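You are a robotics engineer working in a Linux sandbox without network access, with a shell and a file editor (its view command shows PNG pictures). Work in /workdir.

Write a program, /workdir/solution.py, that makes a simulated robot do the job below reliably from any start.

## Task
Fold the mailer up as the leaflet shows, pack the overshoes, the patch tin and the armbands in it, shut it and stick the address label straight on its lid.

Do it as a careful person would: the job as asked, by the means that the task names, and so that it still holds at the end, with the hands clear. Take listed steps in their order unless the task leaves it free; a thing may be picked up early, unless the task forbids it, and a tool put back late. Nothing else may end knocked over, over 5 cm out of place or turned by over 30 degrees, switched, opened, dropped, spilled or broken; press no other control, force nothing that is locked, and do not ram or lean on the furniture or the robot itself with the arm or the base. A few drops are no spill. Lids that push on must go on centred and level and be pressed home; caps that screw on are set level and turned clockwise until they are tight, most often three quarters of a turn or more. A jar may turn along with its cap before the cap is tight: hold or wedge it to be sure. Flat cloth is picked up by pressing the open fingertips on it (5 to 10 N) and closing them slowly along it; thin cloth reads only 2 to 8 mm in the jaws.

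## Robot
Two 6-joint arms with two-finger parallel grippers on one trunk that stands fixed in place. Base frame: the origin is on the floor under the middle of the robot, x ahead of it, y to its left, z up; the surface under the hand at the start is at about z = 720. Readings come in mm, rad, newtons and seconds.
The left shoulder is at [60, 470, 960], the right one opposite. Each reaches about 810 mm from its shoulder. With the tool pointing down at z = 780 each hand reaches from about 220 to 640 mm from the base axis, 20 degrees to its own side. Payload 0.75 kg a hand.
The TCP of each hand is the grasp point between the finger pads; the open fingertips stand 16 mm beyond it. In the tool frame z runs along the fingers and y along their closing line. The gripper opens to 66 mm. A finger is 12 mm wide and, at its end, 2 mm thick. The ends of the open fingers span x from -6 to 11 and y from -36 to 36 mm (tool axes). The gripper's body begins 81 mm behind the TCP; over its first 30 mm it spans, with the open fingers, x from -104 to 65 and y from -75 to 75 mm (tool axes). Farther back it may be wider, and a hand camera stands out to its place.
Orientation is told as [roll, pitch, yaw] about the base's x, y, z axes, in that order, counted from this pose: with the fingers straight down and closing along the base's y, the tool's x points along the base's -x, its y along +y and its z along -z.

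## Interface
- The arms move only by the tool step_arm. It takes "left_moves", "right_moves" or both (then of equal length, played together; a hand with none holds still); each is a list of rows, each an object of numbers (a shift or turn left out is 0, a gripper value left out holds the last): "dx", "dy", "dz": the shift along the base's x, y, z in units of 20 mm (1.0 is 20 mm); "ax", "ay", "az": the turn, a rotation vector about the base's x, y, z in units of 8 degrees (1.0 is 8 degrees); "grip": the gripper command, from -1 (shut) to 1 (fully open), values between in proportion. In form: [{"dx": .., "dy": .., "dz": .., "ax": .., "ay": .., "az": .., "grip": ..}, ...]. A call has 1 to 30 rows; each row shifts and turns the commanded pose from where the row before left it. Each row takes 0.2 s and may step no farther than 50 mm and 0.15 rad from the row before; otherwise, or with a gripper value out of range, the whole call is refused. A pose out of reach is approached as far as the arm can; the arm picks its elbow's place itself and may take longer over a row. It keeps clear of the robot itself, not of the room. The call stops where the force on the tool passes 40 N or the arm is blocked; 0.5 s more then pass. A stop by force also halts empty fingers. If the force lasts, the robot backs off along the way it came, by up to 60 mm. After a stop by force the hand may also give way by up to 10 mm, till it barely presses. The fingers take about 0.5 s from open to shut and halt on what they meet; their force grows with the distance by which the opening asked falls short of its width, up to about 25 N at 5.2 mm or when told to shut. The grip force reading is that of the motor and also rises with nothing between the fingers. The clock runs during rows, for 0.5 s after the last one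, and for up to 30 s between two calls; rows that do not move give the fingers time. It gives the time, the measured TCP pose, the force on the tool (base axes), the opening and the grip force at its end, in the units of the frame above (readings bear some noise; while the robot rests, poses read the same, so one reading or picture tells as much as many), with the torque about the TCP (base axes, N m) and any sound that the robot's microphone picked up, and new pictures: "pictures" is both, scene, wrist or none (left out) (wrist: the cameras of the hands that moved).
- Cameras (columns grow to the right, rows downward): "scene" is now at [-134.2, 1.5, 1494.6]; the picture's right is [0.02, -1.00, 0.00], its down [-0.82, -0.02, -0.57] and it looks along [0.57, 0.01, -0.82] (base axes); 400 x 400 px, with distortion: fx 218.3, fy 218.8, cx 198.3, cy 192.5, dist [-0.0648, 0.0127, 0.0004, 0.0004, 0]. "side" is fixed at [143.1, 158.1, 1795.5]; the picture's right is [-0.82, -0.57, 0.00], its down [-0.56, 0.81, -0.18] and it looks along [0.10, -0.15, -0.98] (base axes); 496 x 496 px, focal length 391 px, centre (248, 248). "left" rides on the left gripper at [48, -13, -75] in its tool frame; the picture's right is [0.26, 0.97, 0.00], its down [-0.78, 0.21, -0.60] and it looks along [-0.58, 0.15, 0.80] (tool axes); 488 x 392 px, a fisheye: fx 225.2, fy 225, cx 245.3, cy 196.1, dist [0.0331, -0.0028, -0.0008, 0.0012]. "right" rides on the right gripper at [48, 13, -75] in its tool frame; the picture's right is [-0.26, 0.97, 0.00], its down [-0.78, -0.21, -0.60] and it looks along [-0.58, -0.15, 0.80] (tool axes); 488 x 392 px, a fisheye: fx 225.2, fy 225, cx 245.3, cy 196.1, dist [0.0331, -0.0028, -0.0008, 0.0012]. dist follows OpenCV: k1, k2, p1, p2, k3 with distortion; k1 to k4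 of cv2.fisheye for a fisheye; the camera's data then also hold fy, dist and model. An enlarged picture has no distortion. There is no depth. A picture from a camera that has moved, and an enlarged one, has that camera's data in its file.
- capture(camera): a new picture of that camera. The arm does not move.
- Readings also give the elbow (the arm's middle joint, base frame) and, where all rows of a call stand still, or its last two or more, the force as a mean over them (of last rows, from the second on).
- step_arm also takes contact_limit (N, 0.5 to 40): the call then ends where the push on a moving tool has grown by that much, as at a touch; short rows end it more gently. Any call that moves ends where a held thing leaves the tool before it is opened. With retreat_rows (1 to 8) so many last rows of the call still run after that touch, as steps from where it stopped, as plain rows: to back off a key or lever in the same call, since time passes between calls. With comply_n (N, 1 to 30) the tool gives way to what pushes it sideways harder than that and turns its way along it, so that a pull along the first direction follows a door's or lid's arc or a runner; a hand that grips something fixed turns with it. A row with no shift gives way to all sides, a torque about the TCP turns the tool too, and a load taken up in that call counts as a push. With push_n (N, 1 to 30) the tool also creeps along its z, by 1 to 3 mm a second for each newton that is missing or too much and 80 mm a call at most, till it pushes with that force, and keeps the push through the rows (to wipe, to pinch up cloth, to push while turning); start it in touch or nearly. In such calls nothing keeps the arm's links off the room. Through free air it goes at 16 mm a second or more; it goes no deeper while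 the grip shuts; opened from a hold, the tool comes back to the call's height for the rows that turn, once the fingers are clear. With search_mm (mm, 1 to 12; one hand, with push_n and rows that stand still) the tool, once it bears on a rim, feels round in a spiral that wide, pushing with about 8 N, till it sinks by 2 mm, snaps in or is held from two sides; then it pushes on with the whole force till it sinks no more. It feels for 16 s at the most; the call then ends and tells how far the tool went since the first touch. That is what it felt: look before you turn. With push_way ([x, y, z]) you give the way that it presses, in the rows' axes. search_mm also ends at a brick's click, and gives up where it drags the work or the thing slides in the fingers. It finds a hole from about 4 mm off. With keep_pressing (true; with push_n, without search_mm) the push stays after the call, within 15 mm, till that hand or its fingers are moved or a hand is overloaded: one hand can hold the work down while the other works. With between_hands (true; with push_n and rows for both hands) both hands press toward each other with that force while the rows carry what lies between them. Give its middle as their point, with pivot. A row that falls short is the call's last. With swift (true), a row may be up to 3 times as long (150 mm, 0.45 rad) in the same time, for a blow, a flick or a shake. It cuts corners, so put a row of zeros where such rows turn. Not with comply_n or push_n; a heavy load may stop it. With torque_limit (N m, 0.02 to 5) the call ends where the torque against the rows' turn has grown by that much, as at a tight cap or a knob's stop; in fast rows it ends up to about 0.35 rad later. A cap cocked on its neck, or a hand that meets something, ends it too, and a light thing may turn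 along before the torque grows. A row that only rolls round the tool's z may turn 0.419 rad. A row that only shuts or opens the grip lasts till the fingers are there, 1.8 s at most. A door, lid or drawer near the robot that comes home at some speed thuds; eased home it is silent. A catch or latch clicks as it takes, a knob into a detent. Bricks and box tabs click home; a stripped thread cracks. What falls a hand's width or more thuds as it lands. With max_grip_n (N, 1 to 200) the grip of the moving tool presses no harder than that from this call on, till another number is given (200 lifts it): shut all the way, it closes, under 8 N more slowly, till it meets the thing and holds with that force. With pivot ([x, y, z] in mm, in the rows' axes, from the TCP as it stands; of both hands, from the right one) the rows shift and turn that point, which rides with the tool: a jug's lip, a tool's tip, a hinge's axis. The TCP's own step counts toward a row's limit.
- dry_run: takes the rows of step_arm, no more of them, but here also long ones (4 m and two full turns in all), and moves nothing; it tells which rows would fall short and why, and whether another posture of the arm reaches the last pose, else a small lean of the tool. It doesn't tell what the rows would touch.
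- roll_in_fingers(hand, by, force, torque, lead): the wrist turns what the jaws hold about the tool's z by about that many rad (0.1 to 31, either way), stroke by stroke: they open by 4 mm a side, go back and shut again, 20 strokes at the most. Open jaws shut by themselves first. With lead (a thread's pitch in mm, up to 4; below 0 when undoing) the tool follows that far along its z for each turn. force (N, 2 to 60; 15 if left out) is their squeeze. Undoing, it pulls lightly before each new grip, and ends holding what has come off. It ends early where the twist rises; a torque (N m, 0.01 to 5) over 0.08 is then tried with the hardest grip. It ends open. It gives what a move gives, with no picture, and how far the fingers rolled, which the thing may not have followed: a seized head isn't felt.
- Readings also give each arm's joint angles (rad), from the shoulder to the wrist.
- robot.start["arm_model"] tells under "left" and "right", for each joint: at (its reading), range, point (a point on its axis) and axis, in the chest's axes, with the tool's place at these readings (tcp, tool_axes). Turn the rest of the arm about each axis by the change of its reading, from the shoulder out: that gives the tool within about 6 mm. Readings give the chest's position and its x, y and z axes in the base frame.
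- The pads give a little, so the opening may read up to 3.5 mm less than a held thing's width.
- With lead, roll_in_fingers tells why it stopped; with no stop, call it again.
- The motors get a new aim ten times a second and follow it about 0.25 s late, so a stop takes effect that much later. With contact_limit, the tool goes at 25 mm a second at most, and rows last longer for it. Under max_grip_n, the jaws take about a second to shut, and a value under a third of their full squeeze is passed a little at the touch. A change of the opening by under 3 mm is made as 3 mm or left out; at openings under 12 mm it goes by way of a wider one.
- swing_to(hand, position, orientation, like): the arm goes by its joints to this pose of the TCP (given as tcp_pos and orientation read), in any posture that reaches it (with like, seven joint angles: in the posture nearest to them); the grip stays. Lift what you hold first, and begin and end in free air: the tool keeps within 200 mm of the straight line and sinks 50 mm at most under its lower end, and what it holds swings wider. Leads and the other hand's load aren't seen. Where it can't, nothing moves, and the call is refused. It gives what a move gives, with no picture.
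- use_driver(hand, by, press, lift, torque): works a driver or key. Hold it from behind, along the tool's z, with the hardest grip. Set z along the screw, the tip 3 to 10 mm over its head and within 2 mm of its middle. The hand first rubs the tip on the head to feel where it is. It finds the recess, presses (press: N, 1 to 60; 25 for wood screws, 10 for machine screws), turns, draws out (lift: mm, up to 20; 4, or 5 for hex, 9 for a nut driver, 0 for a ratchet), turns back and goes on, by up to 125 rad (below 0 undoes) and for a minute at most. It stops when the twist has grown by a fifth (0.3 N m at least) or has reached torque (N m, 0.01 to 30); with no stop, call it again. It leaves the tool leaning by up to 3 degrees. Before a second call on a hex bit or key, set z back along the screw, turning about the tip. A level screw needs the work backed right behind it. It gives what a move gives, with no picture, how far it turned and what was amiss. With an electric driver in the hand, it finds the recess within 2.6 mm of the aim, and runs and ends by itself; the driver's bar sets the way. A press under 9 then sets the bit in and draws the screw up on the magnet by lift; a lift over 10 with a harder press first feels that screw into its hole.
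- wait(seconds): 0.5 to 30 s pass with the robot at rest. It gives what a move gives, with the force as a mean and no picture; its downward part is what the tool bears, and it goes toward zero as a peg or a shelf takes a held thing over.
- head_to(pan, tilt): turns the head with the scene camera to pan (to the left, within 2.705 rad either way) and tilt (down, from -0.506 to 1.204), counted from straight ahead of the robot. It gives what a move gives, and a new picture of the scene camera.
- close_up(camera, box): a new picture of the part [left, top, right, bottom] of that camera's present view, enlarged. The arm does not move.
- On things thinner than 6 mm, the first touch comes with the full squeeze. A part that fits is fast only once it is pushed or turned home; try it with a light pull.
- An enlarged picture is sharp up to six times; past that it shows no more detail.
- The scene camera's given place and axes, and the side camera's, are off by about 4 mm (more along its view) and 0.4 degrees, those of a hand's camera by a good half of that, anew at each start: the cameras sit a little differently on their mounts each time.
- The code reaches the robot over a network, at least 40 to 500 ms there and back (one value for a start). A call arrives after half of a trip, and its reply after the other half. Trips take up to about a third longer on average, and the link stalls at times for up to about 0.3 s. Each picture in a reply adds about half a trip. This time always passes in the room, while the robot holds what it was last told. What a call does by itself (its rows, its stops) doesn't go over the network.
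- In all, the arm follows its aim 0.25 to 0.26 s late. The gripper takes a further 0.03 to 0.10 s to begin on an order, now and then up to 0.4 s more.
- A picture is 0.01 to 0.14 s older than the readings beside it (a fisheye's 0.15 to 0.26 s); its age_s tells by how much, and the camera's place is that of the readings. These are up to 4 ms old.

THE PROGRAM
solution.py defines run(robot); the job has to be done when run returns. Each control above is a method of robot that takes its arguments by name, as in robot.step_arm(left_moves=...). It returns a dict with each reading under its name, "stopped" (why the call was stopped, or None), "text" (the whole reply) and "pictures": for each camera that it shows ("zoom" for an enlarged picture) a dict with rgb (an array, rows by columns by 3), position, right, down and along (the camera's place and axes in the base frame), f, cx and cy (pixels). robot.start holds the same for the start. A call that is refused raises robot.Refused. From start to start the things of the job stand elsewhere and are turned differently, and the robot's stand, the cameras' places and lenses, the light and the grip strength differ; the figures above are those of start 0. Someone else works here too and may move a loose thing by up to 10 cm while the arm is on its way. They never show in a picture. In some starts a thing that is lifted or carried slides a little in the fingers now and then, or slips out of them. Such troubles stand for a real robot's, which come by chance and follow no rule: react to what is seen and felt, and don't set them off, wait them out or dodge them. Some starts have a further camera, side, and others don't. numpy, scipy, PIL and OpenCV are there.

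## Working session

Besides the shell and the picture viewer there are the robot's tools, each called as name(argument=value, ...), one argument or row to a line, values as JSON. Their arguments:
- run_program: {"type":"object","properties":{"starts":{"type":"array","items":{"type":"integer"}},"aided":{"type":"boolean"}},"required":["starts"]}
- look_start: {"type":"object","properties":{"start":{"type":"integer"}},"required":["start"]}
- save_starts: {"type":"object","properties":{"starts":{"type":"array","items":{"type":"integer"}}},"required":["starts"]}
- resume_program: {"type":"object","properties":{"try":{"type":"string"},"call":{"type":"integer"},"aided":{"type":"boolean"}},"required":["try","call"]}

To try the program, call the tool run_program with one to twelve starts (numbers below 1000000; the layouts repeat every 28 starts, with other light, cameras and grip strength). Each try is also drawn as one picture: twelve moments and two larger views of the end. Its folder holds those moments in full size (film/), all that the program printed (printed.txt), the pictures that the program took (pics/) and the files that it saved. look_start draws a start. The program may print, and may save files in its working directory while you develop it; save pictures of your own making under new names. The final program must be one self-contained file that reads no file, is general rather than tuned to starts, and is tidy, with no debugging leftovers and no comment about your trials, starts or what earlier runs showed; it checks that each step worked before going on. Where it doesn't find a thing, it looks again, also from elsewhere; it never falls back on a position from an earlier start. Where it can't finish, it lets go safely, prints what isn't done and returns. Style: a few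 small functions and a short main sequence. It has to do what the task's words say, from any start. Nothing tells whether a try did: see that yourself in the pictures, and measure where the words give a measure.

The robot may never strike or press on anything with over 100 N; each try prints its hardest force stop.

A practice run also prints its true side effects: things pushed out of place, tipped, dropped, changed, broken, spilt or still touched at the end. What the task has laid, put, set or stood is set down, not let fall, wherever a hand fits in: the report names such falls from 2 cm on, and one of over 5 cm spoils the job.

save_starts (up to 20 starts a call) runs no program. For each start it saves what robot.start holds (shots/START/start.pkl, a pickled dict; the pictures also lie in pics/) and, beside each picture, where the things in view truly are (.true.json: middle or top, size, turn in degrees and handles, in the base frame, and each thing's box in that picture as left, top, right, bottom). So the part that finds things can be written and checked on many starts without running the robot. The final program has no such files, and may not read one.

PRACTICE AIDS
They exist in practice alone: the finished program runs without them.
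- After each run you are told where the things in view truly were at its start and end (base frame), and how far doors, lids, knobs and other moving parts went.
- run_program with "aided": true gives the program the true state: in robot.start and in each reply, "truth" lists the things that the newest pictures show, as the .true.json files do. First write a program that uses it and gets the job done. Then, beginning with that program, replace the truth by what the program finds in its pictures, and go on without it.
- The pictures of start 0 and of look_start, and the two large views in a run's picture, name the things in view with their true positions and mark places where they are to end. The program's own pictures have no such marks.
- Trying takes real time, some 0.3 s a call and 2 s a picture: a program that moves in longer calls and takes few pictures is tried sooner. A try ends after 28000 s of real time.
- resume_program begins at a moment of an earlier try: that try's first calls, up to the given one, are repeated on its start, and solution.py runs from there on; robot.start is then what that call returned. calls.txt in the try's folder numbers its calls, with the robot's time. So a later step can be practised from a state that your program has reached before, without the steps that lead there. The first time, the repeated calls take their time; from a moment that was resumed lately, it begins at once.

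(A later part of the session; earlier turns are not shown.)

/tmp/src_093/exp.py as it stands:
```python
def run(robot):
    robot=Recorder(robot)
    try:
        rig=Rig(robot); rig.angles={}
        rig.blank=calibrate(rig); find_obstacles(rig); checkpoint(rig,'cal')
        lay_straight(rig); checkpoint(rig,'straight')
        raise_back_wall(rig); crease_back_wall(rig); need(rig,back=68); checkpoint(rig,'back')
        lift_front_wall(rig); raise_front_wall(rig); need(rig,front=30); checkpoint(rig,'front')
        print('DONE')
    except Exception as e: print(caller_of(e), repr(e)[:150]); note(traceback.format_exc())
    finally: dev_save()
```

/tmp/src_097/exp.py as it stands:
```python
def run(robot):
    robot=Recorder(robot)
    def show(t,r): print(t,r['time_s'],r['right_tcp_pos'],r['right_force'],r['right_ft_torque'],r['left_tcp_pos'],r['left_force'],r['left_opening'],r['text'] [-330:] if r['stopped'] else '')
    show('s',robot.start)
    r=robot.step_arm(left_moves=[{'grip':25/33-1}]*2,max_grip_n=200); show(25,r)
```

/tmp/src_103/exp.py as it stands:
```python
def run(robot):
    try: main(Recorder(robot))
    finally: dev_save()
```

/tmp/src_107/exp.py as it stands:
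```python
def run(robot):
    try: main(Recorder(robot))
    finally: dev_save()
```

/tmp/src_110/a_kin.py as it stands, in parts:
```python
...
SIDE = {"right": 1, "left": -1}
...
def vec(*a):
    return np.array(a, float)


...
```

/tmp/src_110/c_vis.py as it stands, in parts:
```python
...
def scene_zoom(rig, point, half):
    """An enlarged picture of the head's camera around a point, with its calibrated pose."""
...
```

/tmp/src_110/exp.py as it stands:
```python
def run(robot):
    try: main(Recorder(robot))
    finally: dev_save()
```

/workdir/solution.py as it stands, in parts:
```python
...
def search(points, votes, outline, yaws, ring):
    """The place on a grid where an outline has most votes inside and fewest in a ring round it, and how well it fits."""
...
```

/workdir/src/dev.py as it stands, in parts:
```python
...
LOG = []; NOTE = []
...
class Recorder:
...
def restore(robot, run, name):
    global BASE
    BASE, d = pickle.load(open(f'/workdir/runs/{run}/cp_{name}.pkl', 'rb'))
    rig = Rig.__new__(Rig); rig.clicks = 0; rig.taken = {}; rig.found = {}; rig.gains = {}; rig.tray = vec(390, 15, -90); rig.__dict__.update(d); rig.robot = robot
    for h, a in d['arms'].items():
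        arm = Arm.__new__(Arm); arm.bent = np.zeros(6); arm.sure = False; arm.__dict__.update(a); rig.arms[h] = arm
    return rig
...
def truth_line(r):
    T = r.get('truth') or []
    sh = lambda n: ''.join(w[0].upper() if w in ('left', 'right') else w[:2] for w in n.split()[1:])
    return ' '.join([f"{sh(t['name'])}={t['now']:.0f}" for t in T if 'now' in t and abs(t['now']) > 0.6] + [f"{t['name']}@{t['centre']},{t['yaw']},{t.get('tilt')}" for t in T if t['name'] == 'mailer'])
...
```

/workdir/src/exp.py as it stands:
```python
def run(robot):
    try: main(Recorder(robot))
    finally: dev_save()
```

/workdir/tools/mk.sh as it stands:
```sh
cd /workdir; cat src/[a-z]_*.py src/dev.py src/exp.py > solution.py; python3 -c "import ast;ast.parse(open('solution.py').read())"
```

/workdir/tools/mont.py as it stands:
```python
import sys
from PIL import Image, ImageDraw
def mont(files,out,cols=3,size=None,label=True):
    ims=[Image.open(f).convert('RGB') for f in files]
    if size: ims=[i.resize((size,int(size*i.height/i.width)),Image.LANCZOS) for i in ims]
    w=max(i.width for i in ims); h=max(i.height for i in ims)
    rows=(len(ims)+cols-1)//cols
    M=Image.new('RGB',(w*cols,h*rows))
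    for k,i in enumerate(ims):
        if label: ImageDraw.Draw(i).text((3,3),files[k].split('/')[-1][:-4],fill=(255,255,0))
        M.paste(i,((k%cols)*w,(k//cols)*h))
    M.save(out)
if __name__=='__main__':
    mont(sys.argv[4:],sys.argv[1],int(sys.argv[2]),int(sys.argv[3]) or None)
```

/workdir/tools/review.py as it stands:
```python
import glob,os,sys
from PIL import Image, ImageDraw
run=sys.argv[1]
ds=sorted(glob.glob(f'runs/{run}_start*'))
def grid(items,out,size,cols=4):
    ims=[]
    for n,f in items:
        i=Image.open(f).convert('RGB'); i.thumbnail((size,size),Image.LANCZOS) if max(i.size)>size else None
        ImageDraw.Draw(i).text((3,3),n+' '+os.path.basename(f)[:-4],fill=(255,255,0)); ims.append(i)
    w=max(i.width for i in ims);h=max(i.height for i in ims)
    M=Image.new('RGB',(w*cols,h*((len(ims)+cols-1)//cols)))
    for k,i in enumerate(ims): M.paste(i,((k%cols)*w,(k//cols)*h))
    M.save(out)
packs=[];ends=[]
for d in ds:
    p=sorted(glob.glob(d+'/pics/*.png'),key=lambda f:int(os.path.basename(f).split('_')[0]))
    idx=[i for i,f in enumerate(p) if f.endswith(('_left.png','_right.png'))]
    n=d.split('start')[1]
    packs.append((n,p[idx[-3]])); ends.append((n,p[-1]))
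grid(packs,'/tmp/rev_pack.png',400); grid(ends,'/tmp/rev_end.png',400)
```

```bash
cd /workdir; cat src/g_sides.py
```

```text
# ---------------------------------------------------------------- the side walls

def right_back_wall(rig, hand):
    """Push the back wall upright by a wing."""
    def at(angle, u):
        return spot(rig, hand, on_panel("back", {"back": angle}, u, 172, -7)[0], (104, 38, 95))

    rig.grip(**{hand: 0})
    rig.swing(**{hand: shifted(at(58, 175), vec(0, 0, 30))})
    rig.work(step=12, **{hand: [at(58, 108), at(75, 108), at(95, 108)]})
    rep(rig,'upright',hand)
    rig.move(step=12, **{hand: [at(78, 115), shifted(at(70, 175), vec(0, 0, 30))]})
    rig.angles["back"] = 86
    leave(rig, hand)
    look(rig)


def leaning(lean, yaw=180):
    """Aim of a hand that works on a side from outside, with its jaws across the wall."""
    return tool(0, 9, 0) @ DOWN @ tool(90, lean, yaw)


def tipped(rig, pose, degrees):
    """A pose turned with the mailer as its front is raised."""
    at, B = place_of(*rig.blank)
    edge, R = at + 55 * B[:, 1], turn(-np.radians(degrees) * B[:, 0])
    return edge + R @ (pose[0] - edge), R @ pose[1]


def raise_side(rig, hand):
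    """Tip the mailer to get a finger under a side, and stand its outer wall up."""
    inward = place_of(*rig.blank)[1][:, 0] * -SIDE[hand]
    holder, held = OTHER[hand], rig.arms[OTHER[hand]].goal

    def at(u, v, z, lean, push=0, yaw=0):
        return pushing(spot(rig, hand, (u, v, z), leaning(lean, yaw), -1, 60), push * inward)

    rig.grip(**{hand: 60})
    rig.swing(**{hand: at(240, -22, 130, 38)})
    rig.work(**{holder: [tipped(rig, held, angle) for angle in (0, 9, 18, 27)]})
    rep(rig,'tipped',holder)
    rig.move(step=10, **{hand: [at(240, -22, 45, 38), at(226, -22, 20, 38)]})
    rig.work(step=5, **{hand: at(206, -22, 18, 38, 1)})
    rep(rig,'under',hand,-1)
    rig.work(step=5, **{hand: [at(202, -20, 19, 37, 2), at(198, -17, 22, 35, 2), at(194, -14, 25, 32, 2), at(190, -10, 28, 30, 2)],
                        holder: [tipped(rig, held, 17), tipped(rig, held, 8), held[:2], held]})
    rep(rig,'bent',hand,-1)
    rig.work(step=5, **{hand: [at(u, -5, z, lean, 3, yaw) for u, z, lean, yaw in (
        (172, 28, 28, 0), (160, 42, 26, -5), (146, 60, 26, -12), (123, 76, 26, -20), (98, 84, 24, -25), (82, 85, 22, -30))]})
    lag = max(0, -rig.miss(hand) @ inward - 2)
    note('lag', lag, rig.arms[hand].force)
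    rig.work(step=5, **{hand: at(73 + lag, -5, 83, 22, 3, -30)})
    rig.call("wait", seconds=3)
    rep(rig,'stood',hand,-1)
    rig.move(step=12, **{hand: [at(125, -5, 90, 22, 0, -25), at(190, -5, 135, 15)]})
    rig.angles.update({f"{hand} outer": 50, f"{hand} top": 20})
    leave(rig, hand)
    look(rig, f"{hand} outer", f"{hand} top")
    need(rig, f"{hand} outer", 30)


def on_side(rig, hand, outer, roll, radius, off, lean, opening):
    """Pose with the inner fingertip at the underside of a side's inner wall."""
    top = min(roll, 85)
    angles = {"right outer": outer, "right top": top, "right inner": roll - top}
    return spot(rig, hand, on_panel("right inner", angles, 163.2 + radius, -8, -off)[0], leaning(lean), -1, opening)


def roll_over(rig, hand):
    """Push a side's inner wall over with the inner finger; the outer wall rises with it."""
    start = on_side(rig, hand, 45, 22, 36, 26, 15, 66)
    rig.swing(**{hand: shifted(start, vec(0, 0, 70))})
    rig.move(**{hand: start})
    for way in (((60, 45, 36, 3, 15), (75, 60, 38, 3, 15)), ((90, 75, 40, 2, 12),), ((92, 100, 41, 2, 10),), ((92, 120, 42, 2, 6),)):
        rig.work(**{hand: [on_side(rig, hand, *point, 66) for point in way]})
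        rep(rig,str(way[-1][:2]),hand,-1)


def roll_again(rig, hand):
    """A side that has been rolled before is slack, so the outer finger has to stand the outer wall up."""
    def outer_tip(u, z, lean, opening):
        return spot(rig, hand, (u, -8, z), leaning(lean), 1, opening)

    rig.swing(**{hand: outer_tip(150, 130, 15, 66)})
    rig.work(jaws={hand: 60}, **{hand: outer_tip(146, 48, 15, 60)})
    rep(rig,'again',hand,1)
    rig.work(step=5, **{hand: outer_tip(100, 47, 15, 60)})
    rep(rig,'again',hand,1)
    rig.work(step=5, jaws={hand: 54}, **{hand: outer_tip(97, 42, 9, 54)})
    rep(rig,'again',hand,1)


def roll_side(rig, hand):
    """Roll a side's inner wall over the ears, and pinch it to the outer wall until the tabs click."""
    def at(u, z, opening, lean=0, force=0):
        return pressing(spot(rig, hand, (u, -8, z), leaning(lean), -1, opening), force)

    rig.grip(**{hand: 66})
    (roll_again if rig.angle(f"{hand} top") + rig.angle(f"{hand} inner") > 42 else roll_over)(rig, hand)
    rig.angles.update({f"{hand} {name}": 48 for name in ("outer", "top", "inner")})
    rig.work(step=4, jaws={hand: 46}, **{hand: on_side(rig, hand, 92, 138, 43, 2, 3, 46)})
    for u, z, opening in ((58, 16, 38), (68, 14, 26), (77, 14, 17), (85, 14, 9)):
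        rig.work(step=3, jaws={hand: opening}, **{hand: at(u, z, opening, 0, 2 * (opening < 20))})
        rep(rig,opening,hand,-1)
    for lean in (7, 9, 11):
        if rig.clicks >= 2:
            break
        rig.grip(**{hand: 16})
        rig.work(step=3, **{hand: at(81.5, 16, 16, lean)})
        rig.grip(**{hand: 0})
        rig.work(step=3, **{hand: at(85, 16, 9, -7, 5)})
        rep(rig,'rolled',hand,-1)
    rig.work(step=5, jaws={hand: 30}, **{hand: at(74.5, 18, 30)})
    rig.move(step=10, **{hand: at(74.5, 110, 30)})
    leave(rig, hand)
    note('clicks', rig.clicks)
    if not rig.clicks:
        raise Trouble(f"the {hand} side has not clicked in")
    rig.clicks = 0
    rig.angles.update({f"{hand} {name}": 90 for name in ("outer", "top", "inner", "front ear", "back ear")}, back=90)
    look(rig)


def places_for_side(rig, hand):
    """Where the mailer leaves room to get a hand under a side, and where to fold the side; the label feeder is on the right."""
    def with_card(*more):
        return np.vstack([footprint(rig), *[rim(vec(*corners) * [SIDE[hand], 1], 15.0)[0, :, :2] for corners in more]])

    side = (95, -55), (225, -55), (240, -10), (225, 55), (95, 55)
    wish = vec(385, 0, -90)
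    if hand == "right":
        low_hand = (180, -50), (240, -100), (285, -100), (335, -55), (335, 0), (180, 0)
        wish = best_place(rig, wish, (-16, 0), with_card(side, low_hand), 12, 140, [UNDER_DECK])
    place = best_place(rig, wish, (0, 0), with_card(side))
    return wish if hand == "right" else place, place


def fold_side(rig, hand):
    """Fold a front ear in and roll the side over both ears, while the other hand holds the front wall upright."""
    holder = OTHER[hand]
    take_front_wall(rig, holder)
    roomy, place = places_for_side(rig, hand)
    if rig.angle(f"{hand} front ear") < 60:
        carry(rig, holder, place, 10)
        fold_ear(rig, hand, "front")
    if rig.angle(f"{hand} outer") < 30:
        carry(rig, holder, roomy, 10)
        raise_side(rig, hand)
    if rig.angle(f"{hand} inner") < 80:
        carry(rig, holder, place, 10)
        if hand == "left":
            right_back_wall(rig, hand)
        roll_side(rig, hand)
    if is_tray(rig):
        carry(rig, holder, rig.tray, 1)
    free_front_wall(rig, holder)
```

```bash
cd /workdir && python3 tools/review.py 114; cp /tmp/rev_pack.png /tmp/rev114_pack.png; cp /tmp/rev_end.png /tmp/rev114_end.png; cp src/full.txt src/exp.py; sed -i '1i CHECK = True' src/exp.py; cat tools/mk.sh >/dev/null; grep -n "^CHECK\|CHECK" src/*.py | head
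```

```text
src/dev.py:25:    note('CHECKPOINT', name)
src/dev.py:146:if globals().get("CHECK", False): Rig.play = _checked
src/exp.py:1:CHECK = True
```

```bash
cd /workdir && cp src/full.txt src/exp.py; sh tools/mk.sh; P=runs/114_start2023/pics; ls $P | grep png | tail -24 | tr '\n' ' '; python3 - <<'E'
import sys,glob,os
sys.path.insert(0,'/workdir/tools')
from mont import mont
F=sorted(glob.glob('/workdir/runs/114_start2023/pics/*.png'))[-15:]
mont(F,'/tmp/m.png',5,300)
E
```

```text
219_zoom.png 229_zoom.png 232_zoom.png 240_zoom.png 250_zoom.png 258_zoom.png 266_zoom.png 267_zoom.png 288_zoom.png 291_zoom.png 298_zoom.png 306_zoom.png 342_zoom.png 345_zoom.png 352_zoom.png 354_zoom.png 368_zoom.png 370_zoom.png 372_zoom.png 379_zoom.png 415_zoom.png 418_zoom.png 425_zoom.png 439_zoom.png 
```

View /tmp/m.png

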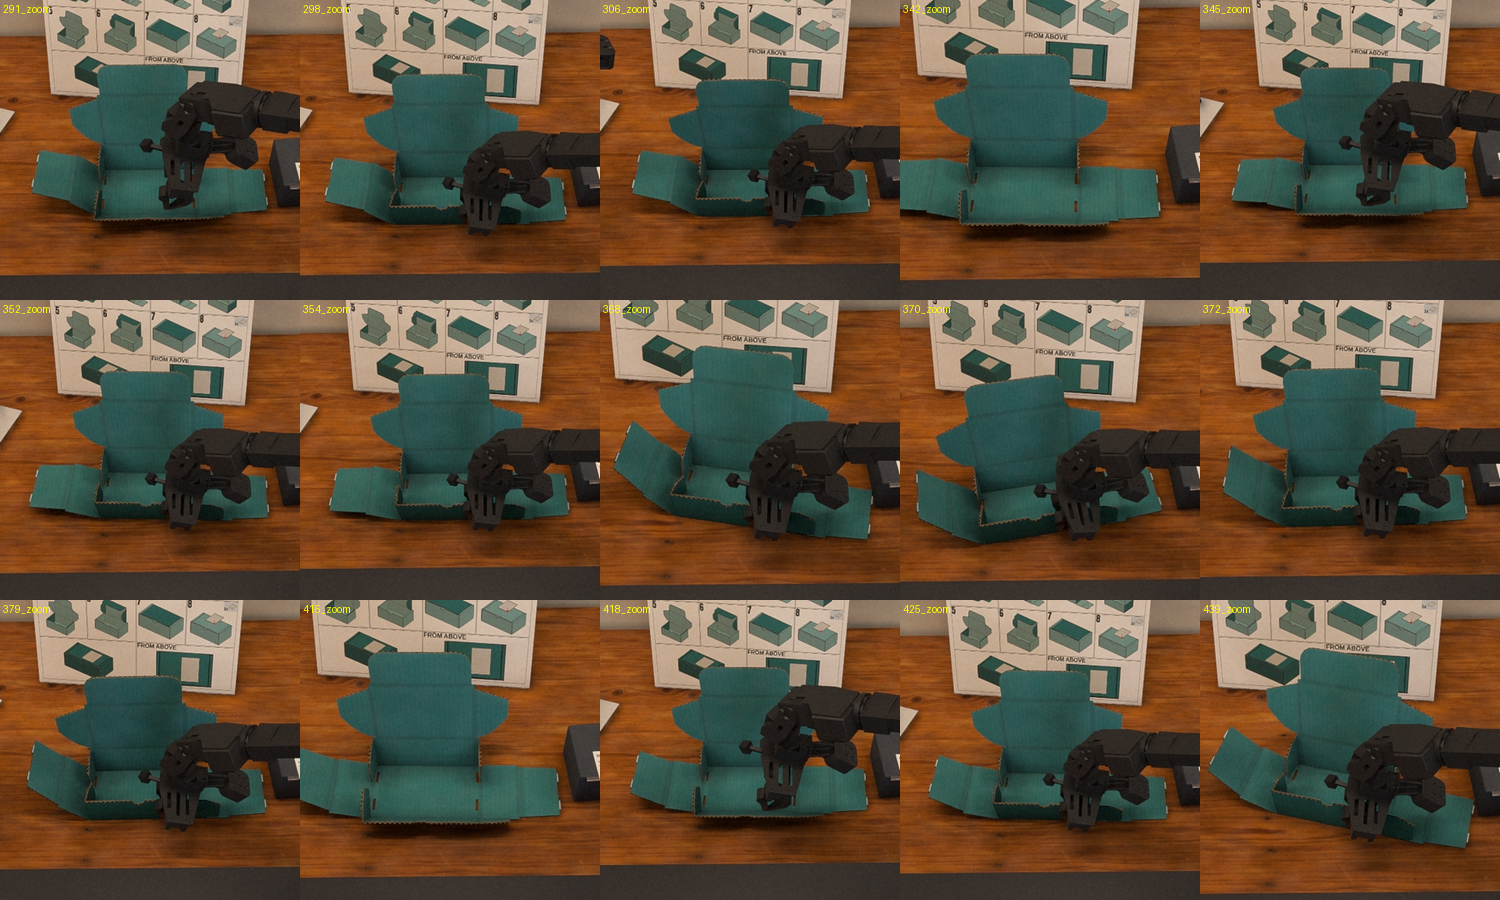

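run_program(
  starts=[2023],
)

```text
start 2023: the program ran to its end; ended at 1368 s after 597 calls; force stops 0; side effects: none; picture: runs/115_start2023/film.png
truly, at the start (base frame, mm): mailer middle [360.0, 132.0, 721.0], turned -77.0 degrees; overshoes middle [592.0, 469.0, 737.0], turned -24.0 degrees; mailer inside top [364.0, 133.0, 723.0], turned -77.0 degrees; patch tin middle [495.0, 495.0, 737.0], turned -108.0 degrees; armbands middle [424.0, 528.0, 737.0], turned -103.0 degrees; address label middle [379.0, -217.0, 795.0], turned -87.0 degrees; mailer right front ear middle [305.0, 2.0, 721.0], turned to -0.0 degrees (shut 90.0, open 0.0); mailer front wall middle [277.0, 112.0, 721.0], turned to 0.0 degrees (shut 90.0, open 0.0); mailer right outer wall middle [389.0, 10.0, 721.0], turned to -0.0 degrees (shut 90.0, open 0.0); mailer right wall top middle [397.0, -24.0, 721.0], turned to 0.0 degrees (shut 90.0, open 0.0); mailer right inner wall middle [405.0, -57.0, 721.0], turned to 0.0 degrees (shut 90.0, open 0.0); mailer right back ear middle [469.0, 41.0, 721.0], turned to 0.0 degrees (shut 90.0, open 0.0); mailer left inner wall middle [315.0, 321.0, 721.0], turned to 0.0 degrees (shut 90.0, open 0.0); mailer left front ear middle [252.0, 223.0, 721.0], turned to -0.0 degrees (shut 90.0, open 0.0); mailer back wall middle [444.0, 152.0, 721.0], turned to -0.0 degrees (shut 90.0, open 0.0); mailer left wall top middle [323.0, 287.0, 721.0], turned to 0.0 degrees (shut 90.0, open 0.0)
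truly, at the end (base frame, mm): mailer middle [372.0, 74.0, 721.0], turned -92.0 degrees; overshoes middle [375.0, 49.0, 731.0], turned -3.0 degrees; mailer inside top [376.0, 74.0, 723.0], turned -92.0 degrees; patch tin middle [382.0, 45.0, 748.0], turned -139.0 degrees; armbands middle [376.0, 111.0, 731.0], turned 176.0 degrees; address label middle [374.0, 54.0, 784.0], turned -92.0 degrees; small order board middle [511.0, 495.0, 724.0], turned -108.0 degrees; label feeder middle [422.0, -215.0, 757.0], turned -87.0 degrees; mailer left wall top middle [376.0, 164.0, 785.0], turned to 80.3 degrees (shut 90.0, open 0.0); mailer left front ear middle [345.0, 165.0, 752.0], turned to 89.5 degrees (shut 90.0, open 0.0); mailer left outer wall middle [376.0, 168.0, 753.0], turned to 89.6 degrees (shut 90.0, open 0.0)
truly, parts that move: mailer right front ear turns from 90 (shut) to 0 (open) degrees: -0 at the start, -0 to 160.1 on the way, 89.5 at the end; mailer front wall turns from 90 (shut) to 0 (open) degrees: 0 at the start, 0 to 89.9 on the way, 89.3 at the end; mailer right outer wall turns from 90 (shut) to 0 (open) degrees: -0 at the start, -0 to 90.5 on the way, 89.6 at the end; mailer right wall top turns from 90 (shut) to 0 (open) degrees: 0 at the start, 0 to 99.4 on the way, 80.4 at the end; mailer right inner wall turns from 90 (shut) to 0 (open) degrees: 0 at the start, -0.1 to 109.9 on the way, 98.9 at the end; mailer right back ear turns from 90 (shut) to 0 (open) degrees: 0 at the start, -4.7 to 151 on the way, 89.5 at the end; mailer left inner wall turns from 90 (shut) to 0 (open) degrees: 0 at the start, 0 to 110.3 on the way, 99 at the end; mailer left front ear turns from 90 (shut) to 0 (open) degrees: -0 at the start, -0 to 158.5 on the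 way, 89.5 at the end
The mailer is folded, packed, shut and labelled.
```

```bash
cd /workdir && cat tools/calls.py | head -20; awk '$1>=236 && $1<=282 {printf "%s:%s:%s  ", $1,$2,substr($4,1,5)}' runs/114_start2023/calls.txt; echo; sed -n '/CHECKPOINT s4/,/CHECKPOINT s5/p' runs/115_start2023/notes.txt | grep -v "TEXT\|CLEAR" | cut -c1-130 | head -24; echo; grep -h " lag " runs/11[25]*/notes.txt; grep -h " stood " runs/10[78]*/notes.txt | awk 'NR%2==1' | cut -d' ' -f2- | head -24 | tr -s ' ' | tr '\n' ';'
```

```text
"""calls.py RUN a b hand : readings of calls a..b"""
import pickle,sys,numpy as np,re
np.set_printoptions(precision=1,suppress=True,linewidth=200)
d='/workdir/runs/'+sys.argv[1]; L=pickle.load(open(d+'/log.pkl','rb')); a,b=int(sys.argv[2]),int(sys.argv[3])
base=int(sys.argv[5]) if len(sys.argv)>5 else 0
for k in range(a,b+1):
    n,kw,r,t=L[k-1-base]; h=sys.argv[4]
    if h+'_force' in r: print(k,n,{x[0]:len(v) for x,v in kw.items() if 'moves' in x},np.array(r[h+'_tcp_pos']),np.array(r[h+'_force']),np.array2string(np.delete(r[h+'_joint angles'],2),precision=2),r[h+'_opening'],*[l[:260] for l in r['text'].split('\n') if 'reach' in l or l.startswith('stopped')])
236:558.6:step_  237:559.9:step_  238:562.5:step_  239:565.8:step_  240:567.0:swing  241:572.5:step_  242:572.8:close  243:574.9:step_  244:580.4:step_  245:580.8:close  246:583.3:step_  247:584.6:step_  248:587.6:step_  249:589.5:step_  250:590.8:step_  251:594.3:step_  252:594.7:close  253:596.7:step_  254:600.8:step_  255:604.5:step_  256:607.2:step_  257:608.3:step_  258:610.9:step_  259:611.3:close  260:613.9:step_  261:618.3:step_  262:620.1:step_  263:623.8:step_  264:625.7:step_  265:627.1:step_  266:628.4:step_  267:629.9:step_  268:632.0:step_  269:633.2:step_  270:634.5:step_  271:635.8:step_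  272:638.1:step_  273:640.0:step_  274:641.5:step_  275:644.1:step_  276:647.5:step_  277:650.3:step_  278:651.9:step_  279:654.8:step_  280:658.7:step_  281:661.8:step_  282:663.3:step_  
[205] CHECKPOINT s4
[208] SEE approach [372.  75. -92.] moved [ 0. -0.  0.] err  doubt 34 back:66/ front:49/
[213] taken [ 37.9 -56.    3.8] [ 4.3  8.2 13.9] 3.5
[215] SEE carry [383.  88. -89.] moved [-2.  4.  1.] err  doubt 54 back:79/ front:84/
[220] front ear [ 57.  -29.4  28.8] [-4.5  6.4  4.1] 0.0
[222] SEE fold_ear [383.  86. -89.] moved [ 0. -1.  0.] err  doubt 49 left front ear:94/ back:79/ front:83/
[223] SEE carry [383.  86. -89.] moved [0. 0. 0.] err  doubt 54 back:79/ front:83/
[227] tipped [ 35.1 -36.3  56.4] [-16.4 -18.6   2.1] 3.5
[229] under [207.1 -20.4  18.1] [-7.2  8.   8.2] 58.9
[230] bent [190.2  -9.   26.6] [-1.7  3.  -9. ] 60.1
[231] lag 0.7105027820230014 [-12.6  13.2   2.2]
[233] stood [76.7 -5.8 79.5] [-8.6 11.9  4.7] 60.8
[237] SEE raise_side [391.  81. -93.] moved [ 8. -6. -4.] err  doubt 55 left outer:49/ left top:15/ back:76/ front:83/
[238] SEE carry [391.  81. -92.] moved [-0. -0.  0.] err  doubt 55 back:76/ front:83/
[241] upright [109.1  49.5 117.5] [17.8 -3.8 -4.9] 0.0
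[245] SEE right_back_wall [390.  81. -92.] moved [-0.  0.  0.] err  doubt 52 back:87/ front:83/
[249] (75, 60) [82.7 -7.2 95.7] [-10.5  10.7   1.8] 65.1
[250] (90, 75) [49.3 -7.2 79.7] [-9.3  9.9  3.8] 65.1
[251] (92, 100) [42.5 -6.7 60.1] [-8.3  9.7  6.1] 65.5
[252] (92, 120) [45.3 -6.6 48. ] [-5.4  6.8  6.5] 65.5
[254] 38 [56.8 -7.3 17.5] [-6.1  9.1  7.1] 37.4
[256] 26 [68.4 -6.4 13.3] [-6.8  9.7  5.5] 26.5
[257] 17 [75.2 -6.3 13.5] [ 5.7 -8.4  9.4] 19.9
[259] 9 [86.5 -6.1 12.5] [ 9.9 -6.7 10.5] 8.6

[232] lag 0 [-14.9  20.2   2. ]
[302] lag 0.5085657208932726 [-13.2 -21.6   2.7]
[231] lag 0.7105027820230014 [-12.6  13.2   2.2]
[302] lag 0.5816511887316187 [-13.5 -23.5   1.5]
stood [75.8 -9.5 78.2] [-6.6 12.9 3.4] 61.2;stood [74.5 -2.1 80.1] [-8.3 12.3 4. ] 60.2;stood [73.2 -4.3 80.9] [-8.5 13.9 3.2] 60.2;stood [81.3 -4.7 76.1] [-8.7 19.9 6.5] 62.1;stood [74.5 -7.3 80.7] [-9.3 13.5 3. ] 60.6;stood [72.3 -4.6 80.1] [-3.5 7.6 5.2] 60.3;stood [75.5 -6.8 79.9] [-10. 13.2 4.6] 60.8;stood [74.7 -6.6 82.1] [-9. 13.6 2.2] 60.0;stood [76.1 -7.6 78.1] [-9.1 14.5 3.2] 60.3;stood [79.9 -4. 77.9] [-10.3 19. 5.7] 61.5;stood [75. -4.5 79.6] [-7. 13.1 2.9] 60.2;stood [74.5 -3.3 80.9] [-7.7 10.8 4. ] 60.0;stood [77.7 -2.3 81. ] [-9.1 18.2 2.2] 60.3;stood [77. -6.7 77.5] [-10.1 19. 4. ] 61.2;stood [76.4 -7.9 77.8] [-8.7 14.5 4.6] 61.6;stood [75. -8.3 79.4] [-8.7 12.1 4.1] 60.7;stood [73.7 -8.9 78.4] [-5.9 13.1 3.6] 60.7;stood [74.5 -6.7 81.1] [-7.7 10.2 5. ] 60.7;stood [78. -2.3 79.5] [-7.8 13. 3.4] 60.5;stood [74.7 -4.9 81.7] [-7.4 11. 3.8] 60.2;stood [82.3 -4.9 76.3] [-11.8 23.1 6. ] 62.2;stood [75.4 -6. 81.2] [-9.1 12.1 2.7] 60.8;stood [78.8 -6.1 77.9] [-11.4 19.3 4.3] 61.4;stood [79.5 -6.1 76.4] [-5.8 16.8 6. ] 61.4;
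```

```bash
cd /workdir && awk '$1>=222 && $1<=242 {printf "%s:%s:%s  ", $1,$2,substr($4,1,5)}' runs/114_start2023/calls.txt; echo; awk '$1>=222 && $1<=238 {printf "%s:%s:%s  ", $1,$2,substr($4,1,5)}' runs/115_start2023/calls.txt; cat > src/exp.py <<'E'
def run(robot):
    rig = restore(Recorder(robot), '115_start2023', 's4')
    s = robot.start
    print([l[:120] for l in s['text'].split('\n') if 'stopped' in l], truth_line(s))
    print({h: (s.get(h + '_force'), s.get(h + '_tcp_pos'), s.get(h + '_opening')) for h in SIDE})
    scene_zoom(rig, vec(385, 170, 770), 140); print(truth_line(LOG[-1][2]))
    robot.capture(camera='left'); robot.capture(camera='right')
    try: robot.close_up(camera='side', box=[170, 120, 330, 280])
    except Exception as e: print(e)
E
sh tools/mk.sh
```

```text
222:519.0:close  223:519.9:close  224:522.0:step_  225:528.9:step_  226:530.2:step_  227:533.3:step_  228:536.5:step_  229:538.5:step_  230:542.1:step_  231:547.7:step_  232:549.4:step_  233:550.7:step_  234:554.0:step_  235:555.1:swing  236:558.6:step_  237:559.9:step_  238:562.5:step_  239:565.8:step_  240:567.0:swing  241:572.5:step_  242:572.8:close  
222:523.7:close  223:524.6:close  224:526.7:step_  225:533.7:step_  226:535.0:step_  227:538.1:step_  228:541.4:step_  229:543.3:step_  230:547.2:step_  231:553.9:step_  232:555.2:step_  233:559.1:wait  234:562.4:step_  235:563.5:step_  236:565.9:step_  237:566.3:close  238:567.3:close  
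```

resume_program(
  try="114_start2023",
  call=231,
  aided=true,
)

```text
start 2023: the program ran to its end; ended at 550 s after 4 calls; force stops 1, the hardest at 40 N; side effects: mailer is still touched; mailer front is still touched; mailer left side is still touched; mailer left inner is still touched; picture: runs/116_start2023/film.png
truly, at the start (base frame, mm): mailer middle [360.0, 132.0, 721.0], turned -77.0 degrees; overshoes middle [592.0, 469.0, 737.0], turned -24.0 degrees; mailer inside top [364.0, 133.0, 723.0], turned -77.0 degrees; patch tin middle [495.0, 495.0, 737.0], turned -108.0 degrees; armbands middle [424.0, 528.0, 737.0], turned -103.0 degrees; address label middle [379.0, -217.0, 795.0], turned -87.0 degrees; mailer right front ear middle [305.0, 2.0, 721.0], turned to -0.0 degrees (shut 90.0, open 0.0); mailer front wall middle [277.0, 112.0, 721.0], turned to 0.0 degrees (shut 90.0, open 0.0); mailer right outer wall middle [389.0, 10.0, 721.0], turned to -0.0 degrees (shut 90.0, open 0.0); mailer right wall top middle [397.0, -24.0, 721.0], turned to 0.0 degrees (shut 90.0, open 0.0); mailer right inner wall middle [405.0, -57.0, 721.0], turned to 0.0 degrees (shut 90.0, open 0.0); mailer right back ear middle [469.0, 41.0, 721.0], turned to 0.0 degrees (shut 90.0, open 0.0); mailer left inner wall middle [315.0, 321.0, 721.0], turned to 0.0 degrees (shut 90.0, open 0.0); mailer left front ear middle [252.0, 223.0, 721.0], turned to -0.0 degrees (shut 90.0, open 0.0); mailer back wall middle [444.0, 152.0, 721.0], turned to -0.0 degrees (shut 90.0, open 0.0); mailer left wall top middle [323.0, 287.0, 721.0], turned to 0.0 degrees (shut 90.0, open 0.0)
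truly, at the end (base frame, mm): mailer middle [413.0, 70.0, 733.0], turned -103.0 degrees; overshoes middle [592.0, 469.0, 737.0], turned -24.0 degrees; mailer inside top [417.0, 69.0, 734.0], turned -103.0 degrees; patch tin middle [495.0, 495.0, 737.0], turned -108.0 degrees; armbands middle [424.0, 528.0, 737.0], turned -103.0 degrees; address label middle [379.0, -221.0, 795.0], turned -86.0 degrees; mailer front wall middle [360.0, 80.0, 768.0], turned to 85.1 degrees (shut 90.0, open 0.0); mailer left front ear middle [400.0, 155.0, 773.0], turned to 107.5 degrees (shut 90.0, open 0.0); mailer right front ear middle [334.0, -31.0, 759.0], turned to 0.7 degrees (shut 90.0, open 0.0); mailer left inner wall middle [445.0, 182.0, 827.0], turned to -4.7 degrees (shut 90.0, open 0.0); mailer left wall top middle [438.0, 157.0, 804.0], turned to -50.7 degrees (shut 90.0, open 0.0); mailer left outer wall middle [435.0, 157.0, 771.0], turned to 91.4 degrees (shut 90.0, open 0.0); mailer right outer wall middle [385.0, -52.0, 726.0], turned to 2.7 degrees (shut 90.0, open 0.0); mailer right back ear middle [431.0, -29.0, 759.0], turned to 88.8 degrees (shut 90.0, open 0.0); mailer left back ear middle [471.0, 144.0, 771.0], turned to 95.2 degrees (shut 90.0, open 0.0); mailer right wall top middle [377.0, -86.0, 725.0], turned to 1.3 degrees (shut 90.0, open 0.0)
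truly, parts that move: mailer right front ear turns from 90 (shut) to 0 (open) degrees: -0 at the start, -0 to 0.7 on the way, 0.7 at the end; mailer front wall turns from 90 (shut) to 0 (open) degrees: 0 at the start, 0 to 88.2 on the way, 85.1 at the end; mailer right outer wall turns from 90 (shut) to 0 (open) degrees: -0 at the start, -0 to 2.9 on the way, 2.7 at the end; mailer right wall top turns from 90 (shut) to 0 (open) degrees: 0 at the start, 0 to 1.3 on the way, 1.3 at the end; mailer right inner wall turns from 90 (shut) to 0 (open) degrees: 0 at the start, -0.2 to 0.1 on the way, 0.1 at the end; mailer right back ear turns from 90 (shut) to 0 (open) degrees: 0 at the start, -5.9 to 152.3 on the way, 88.8 at the end; mailer left inner wall turns from 90 (shut) to 0 (open) degrees: 0 at the start, -4.7 to 0.4 on the way, -4.7 at the end; mailer left front ear turns from 90 (shut) to 0 (open) degrees: -0 at the start, -0 to 163.8 on the way, 107.5 at the end
['stopped in row 24 (left hand): the force on the tool passed its limit at 40 N (the readings are from after the stop); th'] frwa=85 Lfrea=107 Rfrea=1 Linwa=-5 Lwato=-51 Louwa=91 Rouwa=2 Rbaea=89 Lbaea=95 Rwato=1 mailer@[413.0, 70.0, 733.0],-104.0,6
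{'right': ([6.3, 5.9, -1.3], [356.2, 25.9, 750.3], 4.3), 'left': ([3.9, -2.3, 0.7], [378.0, 201.1, 810.4], 54.6)}
frwa=85 Lfrea=107 Rfrea=1 Linwa=-5 Lwato=-51 Louwa=91 Rouwa=3 Rbaea=89 Lbaea=95 Rwato=1 mailer@[413.0, 70.0, 733.0],-103.0,6
```

```bash
cd /workdir && python3 tools/mont.py /tmp/m.png 4 380 $(ls runs/116_start2023/pics/*.png | tail -4)
```

```text
(no output)
```

View /tmp/m.png

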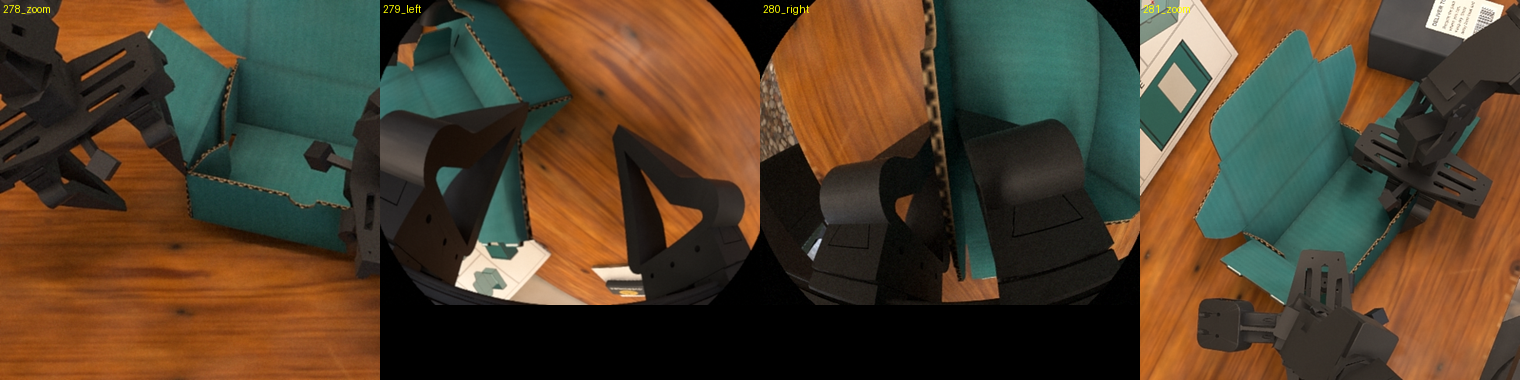

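resume_program(
  try="114_start2023",
  call=230,
  aided=true,
)

```text
start 2023: the program ran to its end; ended at 545 s after 4 calls; force stops 0; side effects: mailer is still touched; mailer front is still touched; mailer left side is still touched; mailer left inner is still touched; picture: runs/117_start2023/film.png
truly, at the start (base frame, mm): mailer middle [360.0, 132.0, 721.0], turned -77.0 degrees; overshoes middle [592.0, 469.0, 737.0], turned -24.0 degrees; mailer inside top [364.0, 133.0, 723.0], turned -77.0 degrees; patch tin middle [495.0, 495.0, 737.0], turned -108.0 degrees; armbands middle [424.0, 528.0, 737.0], turned -103.0 degrees; address label middle [379.0, -217.0, 795.0], turned -87.0 degrees; mailer right front ear middle [305.0, 2.0, 721.0], turned to -0.0 degrees (shut 90.0, open 0.0); mailer front wall middle [277.0, 112.0, 721.0], turned to 0.0 degrees (shut 90.0, open 0.0); mailer right outer wall middle [389.0, 10.0, 721.0], turned to -0.0 degrees (shut 90.0, open 0.0); mailer right wall top middle [397.0, -24.0, 721.0], turned to 0.0 degrees (shut 90.0, open 0.0); mailer right inner wall middle [405.0, -57.0, 721.0], turned to 0.0 degrees (shut 90.0, open 0.0); mailer right back ear middle [469.0, 41.0, 721.0], turned to 0.0 degrees (shut 90.0, open 0.0); mailer left inner wall middle [315.0, 321.0, 721.0], turned to 0.0 degrees (shut 90.0, open 0.0); mailer left front ear middle [252.0, 223.0, 721.0], turned to -0.0 degrees (shut 90.0, open 0.0); mailer back wall middle [444.0, 152.0, 721.0], turned to -0.0 degrees (shut 90.0, open 0.0); mailer left wall top middle [323.0, 287.0, 721.0], turned to 0.0 degrees (shut 90.0, open 0.0)
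truly, at the end (base frame, mm): mailer middle [396.0, 77.0, 726.0], turned -97.0 degrees; overshoes middle [592.0, 469.0, 737.0], turned -24.0 degrees; mailer inside top [400.0, 76.0, 728.0], turned -97.0 degrees; patch tin middle [495.0, 495.0, 737.0], turned -108.0 degrees; armbands middle [424.0, 528.0, 737.0], turned -103.0 degrees; address label middle [379.0, -217.0, 795.0], turned -87.0 degrees; mailer front wall middle [341.0, 82.0, 758.0], turned to 87.5 degrees (shut 90.0, open 0.0); mailer left inner wall middle [418.0, 242.0, 799.0], turned to -1.0 degrees (shut 90.0, open 0.0); mailer left wall top middle [414.0, 215.0, 779.0], turned to -8.7 degrees (shut 90.0, open 0.0); mailer right front ear middle [326.0, -30.0, 751.0], turned to 0.4 degrees (shut 90.0, open 0.0); mailer left outer wall middle [411.0, 191.0, 754.0], turned to 43.1 degrees (shut 90.0, open 0.0); mailer left front ear middle [376.0, 166.0, 762.0], turned to 96.1 degrees (shut 90.0, open 0.0); mailer right outer wall middle [380.0, -47.0, 721.0], turned to 2.9 degrees (shut 90.0, open 0.0); mailer right back ear middle [421.0, -20.0, 756.0], turned to 88.8 degrees (shut 90.0, open 0.0); mailer back wall middle [456.0, 67.0, 757.0], turned to 76.8 degrees (shut 90.0, open 0.0); mailer right wall top middle [375.0, -82.0, 721.0], turned to 1.3 degrees (shut 90.0, open 0.0)
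truly, parts that move: mailer right front ear turns from 90 (shut) to 0 (open) degrees: -0 at the start, -0 to 0.4 on the way, 0.4 at the end; mailer front wall turns from 90 (shut) to 0 (open) degrees: 0 at the start, 0 to 88.2 on the way, 87.5 at the end; mailer right outer wall turns from 90 (shut) to 0 (open) degrees: -0 at the start, -0 to 2.9 on the way, 2.9 at the end; mailer right wall top turns from 90 (shut) to 0 (open) degrees: 0 at the start, 0 to 1.3 on the way, 1.3 at the end; mailer right inner wall turns from 90 (shut) to 0 (open) degrees: 0 at the start, -0.2 to 0.1 on the way, 0.1 at the end; mailer right back ear turns from 90 (shut) to 0 (open) degrees: 0 at the start, -5.9 to 152.3 on the way, 88.8 at the end; mailer left inner wall turns from 90 (shut) to 0 (open) degrees: 0 at the start, -1 to 0.4 on the way, -1 at the end; mailer left front ear turns from 90 (shut) to 0 (open) degrees: -0 at the start, -0 to 163.8 on the way, 96.1 at the end
[] frwa=88 Lwato=-8 Louwa=41 Lfrea=96 Rouwa=3 Rbaea=89 bawa=77 Rwato=1 mailer@[396.0, 77.0, 727.0],-97.0,3
{'right': ([12.7, 12.5, 12.6], [342.9, 27.0, 741.1], 3.1), 'left': ([-4.5, 2.0, -12.4], [366.1, 260.4, 774.2], 59.3)}
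frwa=88 Lwato=-8 Louwa=42 Lfrea=96 Rouwa=3 Rbaea=89 bawa=77 Rwato=1 mailer@[396.0, 77.0, 727.0],-97.0,3
```

```bash
cd /workdir && python3 tools/mont.py /tmp/m.png 4 380 $(ls runs/117_start2023/pics/*.png | tail -4); python3 tools/calls.py 115_start2023 227 233 left | cut -c1-120;  python3 tools/calls.py 115_start2023 226 231 right | cut -c1-120
```

```text
227 step_arm {'r': 11} [358.2 313.8 884.5] [11.3 -1.4 -4.6] [ 0.12  0.01  2.39  1.06  0.74 -0.71] 59.7
228 step_arm {'l': 12} [362.5 302.2 772.6] [-7.2  4.1  7. ] [ 0.16  0.42  2.39  1.56  0.62 -1.31] 59.7
229 step_arm {'l': 5} [364.  283.1 771. ] [-7.2  8.   8.2] [ 0.24  0.43  2.37  1.62  0.59 -1.3 ] 58.9
230 step_arm {'l': 15, 'r': 15} [374.6 261.1 777.9] [-1.7  3.  -9. ] [ 0.37  0.39  2.29  1.39  0.43 -0.93] 60.1
231 step_arm {'l': 29} [390.3 154.8 829.7] [-12.6  13.2   2.2] [0.68 0.38 1.94 0.43 0.5  0.84] 60.5
232 step_arm {'l': 2} [391.6 147.5 828.2] [-11.7  14.3   6.3] [0.68 0.39 1.92 0.43 0.5  0.84] 60.8
233 wait {} [391.9 146.3 828.2] [-8.6 11.9  4.7] [0.69 0.4  1.92 0.43 0.5  0.85] 60.8
226 step_arm {'l': 2} [333.9  27.5 738.1] [ 0.4  4.  13.9] [1.   0.94 1.19 0.24 0.84 2.49] 3.5
227 step_arm {'r': 11} [358.5  35.  796.8] [-16.4 -18.6   2.1] [0.85 1.13 0.69 0.6  1.42 2.4 ] 3.5
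228 step_arm {'l': 12} [359.3  35.2 797.8] [-12.3 -14.4   1.8] [0.84 1.13 0.69 0.6  1.43 2.4 ] 3.1
229 step_arm {'l': 5} [360.8  34.  798.3] [ -9.8 -12.5   1.4] [0.84 1.13 0.68 0.6  1.43 2.4 ] 3.5
230 step_arm {'l': 15, 'r': 15} [338.9  25.7 737.9] [10.  12.1 15.5] [1.   0.94 1.19 0.23 0.85 2.51] 3.5
231 step_arm {'l': 29} [338.7  25.5 737.8] [ 7.6  6.2 14.4] [1.   0.94 1.19 0.23 0.85 2.51] 3.5
```

View /tmp/m.png

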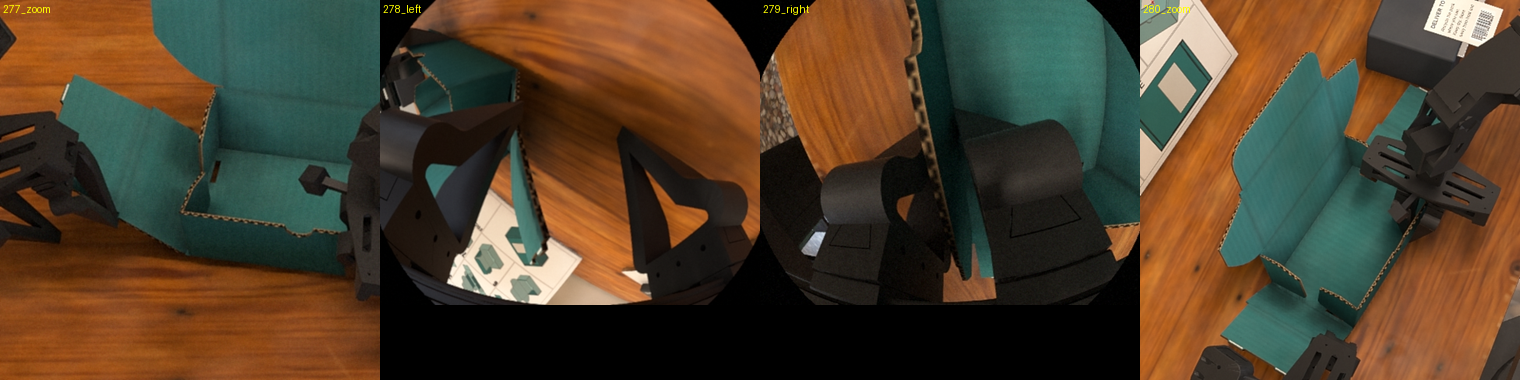

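```bash
cd /workdir
grep -h "SEE raise_side" runs/10[378]*/notes.txt runs/11[25]*/notes.txt | python3 -c "
import sys,re,numpy as np
R={'left':[],'right':[]}
for l in sys.stdin:
    m=re.search(r'moved \[(.*?)\].* (left|right) outer:(-?\d+).*? top:(-?\d+)',l)
    R[m[2]].append([*map(float,m[1].split()),int(m[3]),int(m[4])])
for h,v in R.items(): print(h,len(v),np.percentile(v,[0,10,50,90,100],axis=0).T.round().tolist())
"
```

```text
left 38 [[2.0, 3.0, 4.0, 8.0, 12.0], [-11.0, -7.0, -4.0, -1.0, 0.0], [-7.0, -4.0, -1.0, 0.0, 0.0], [47.0, 48.0, 49.0, 50.0, 51.0], [13.0, 15.0, 19.0, 23.0, 26.0]]
right 38 [[0.0, 1.0, 2.0, 4.0, 6.0], [0.0, 2.0, 4.0, 5.0, 7.0], [0.0, 1.0, 2.0, 2.0, 3.0], [47.0, 48.0, 48.0, 49.0, 49.0], [18.0, 21.0, 23.0, 25.0, 27.0]]
```

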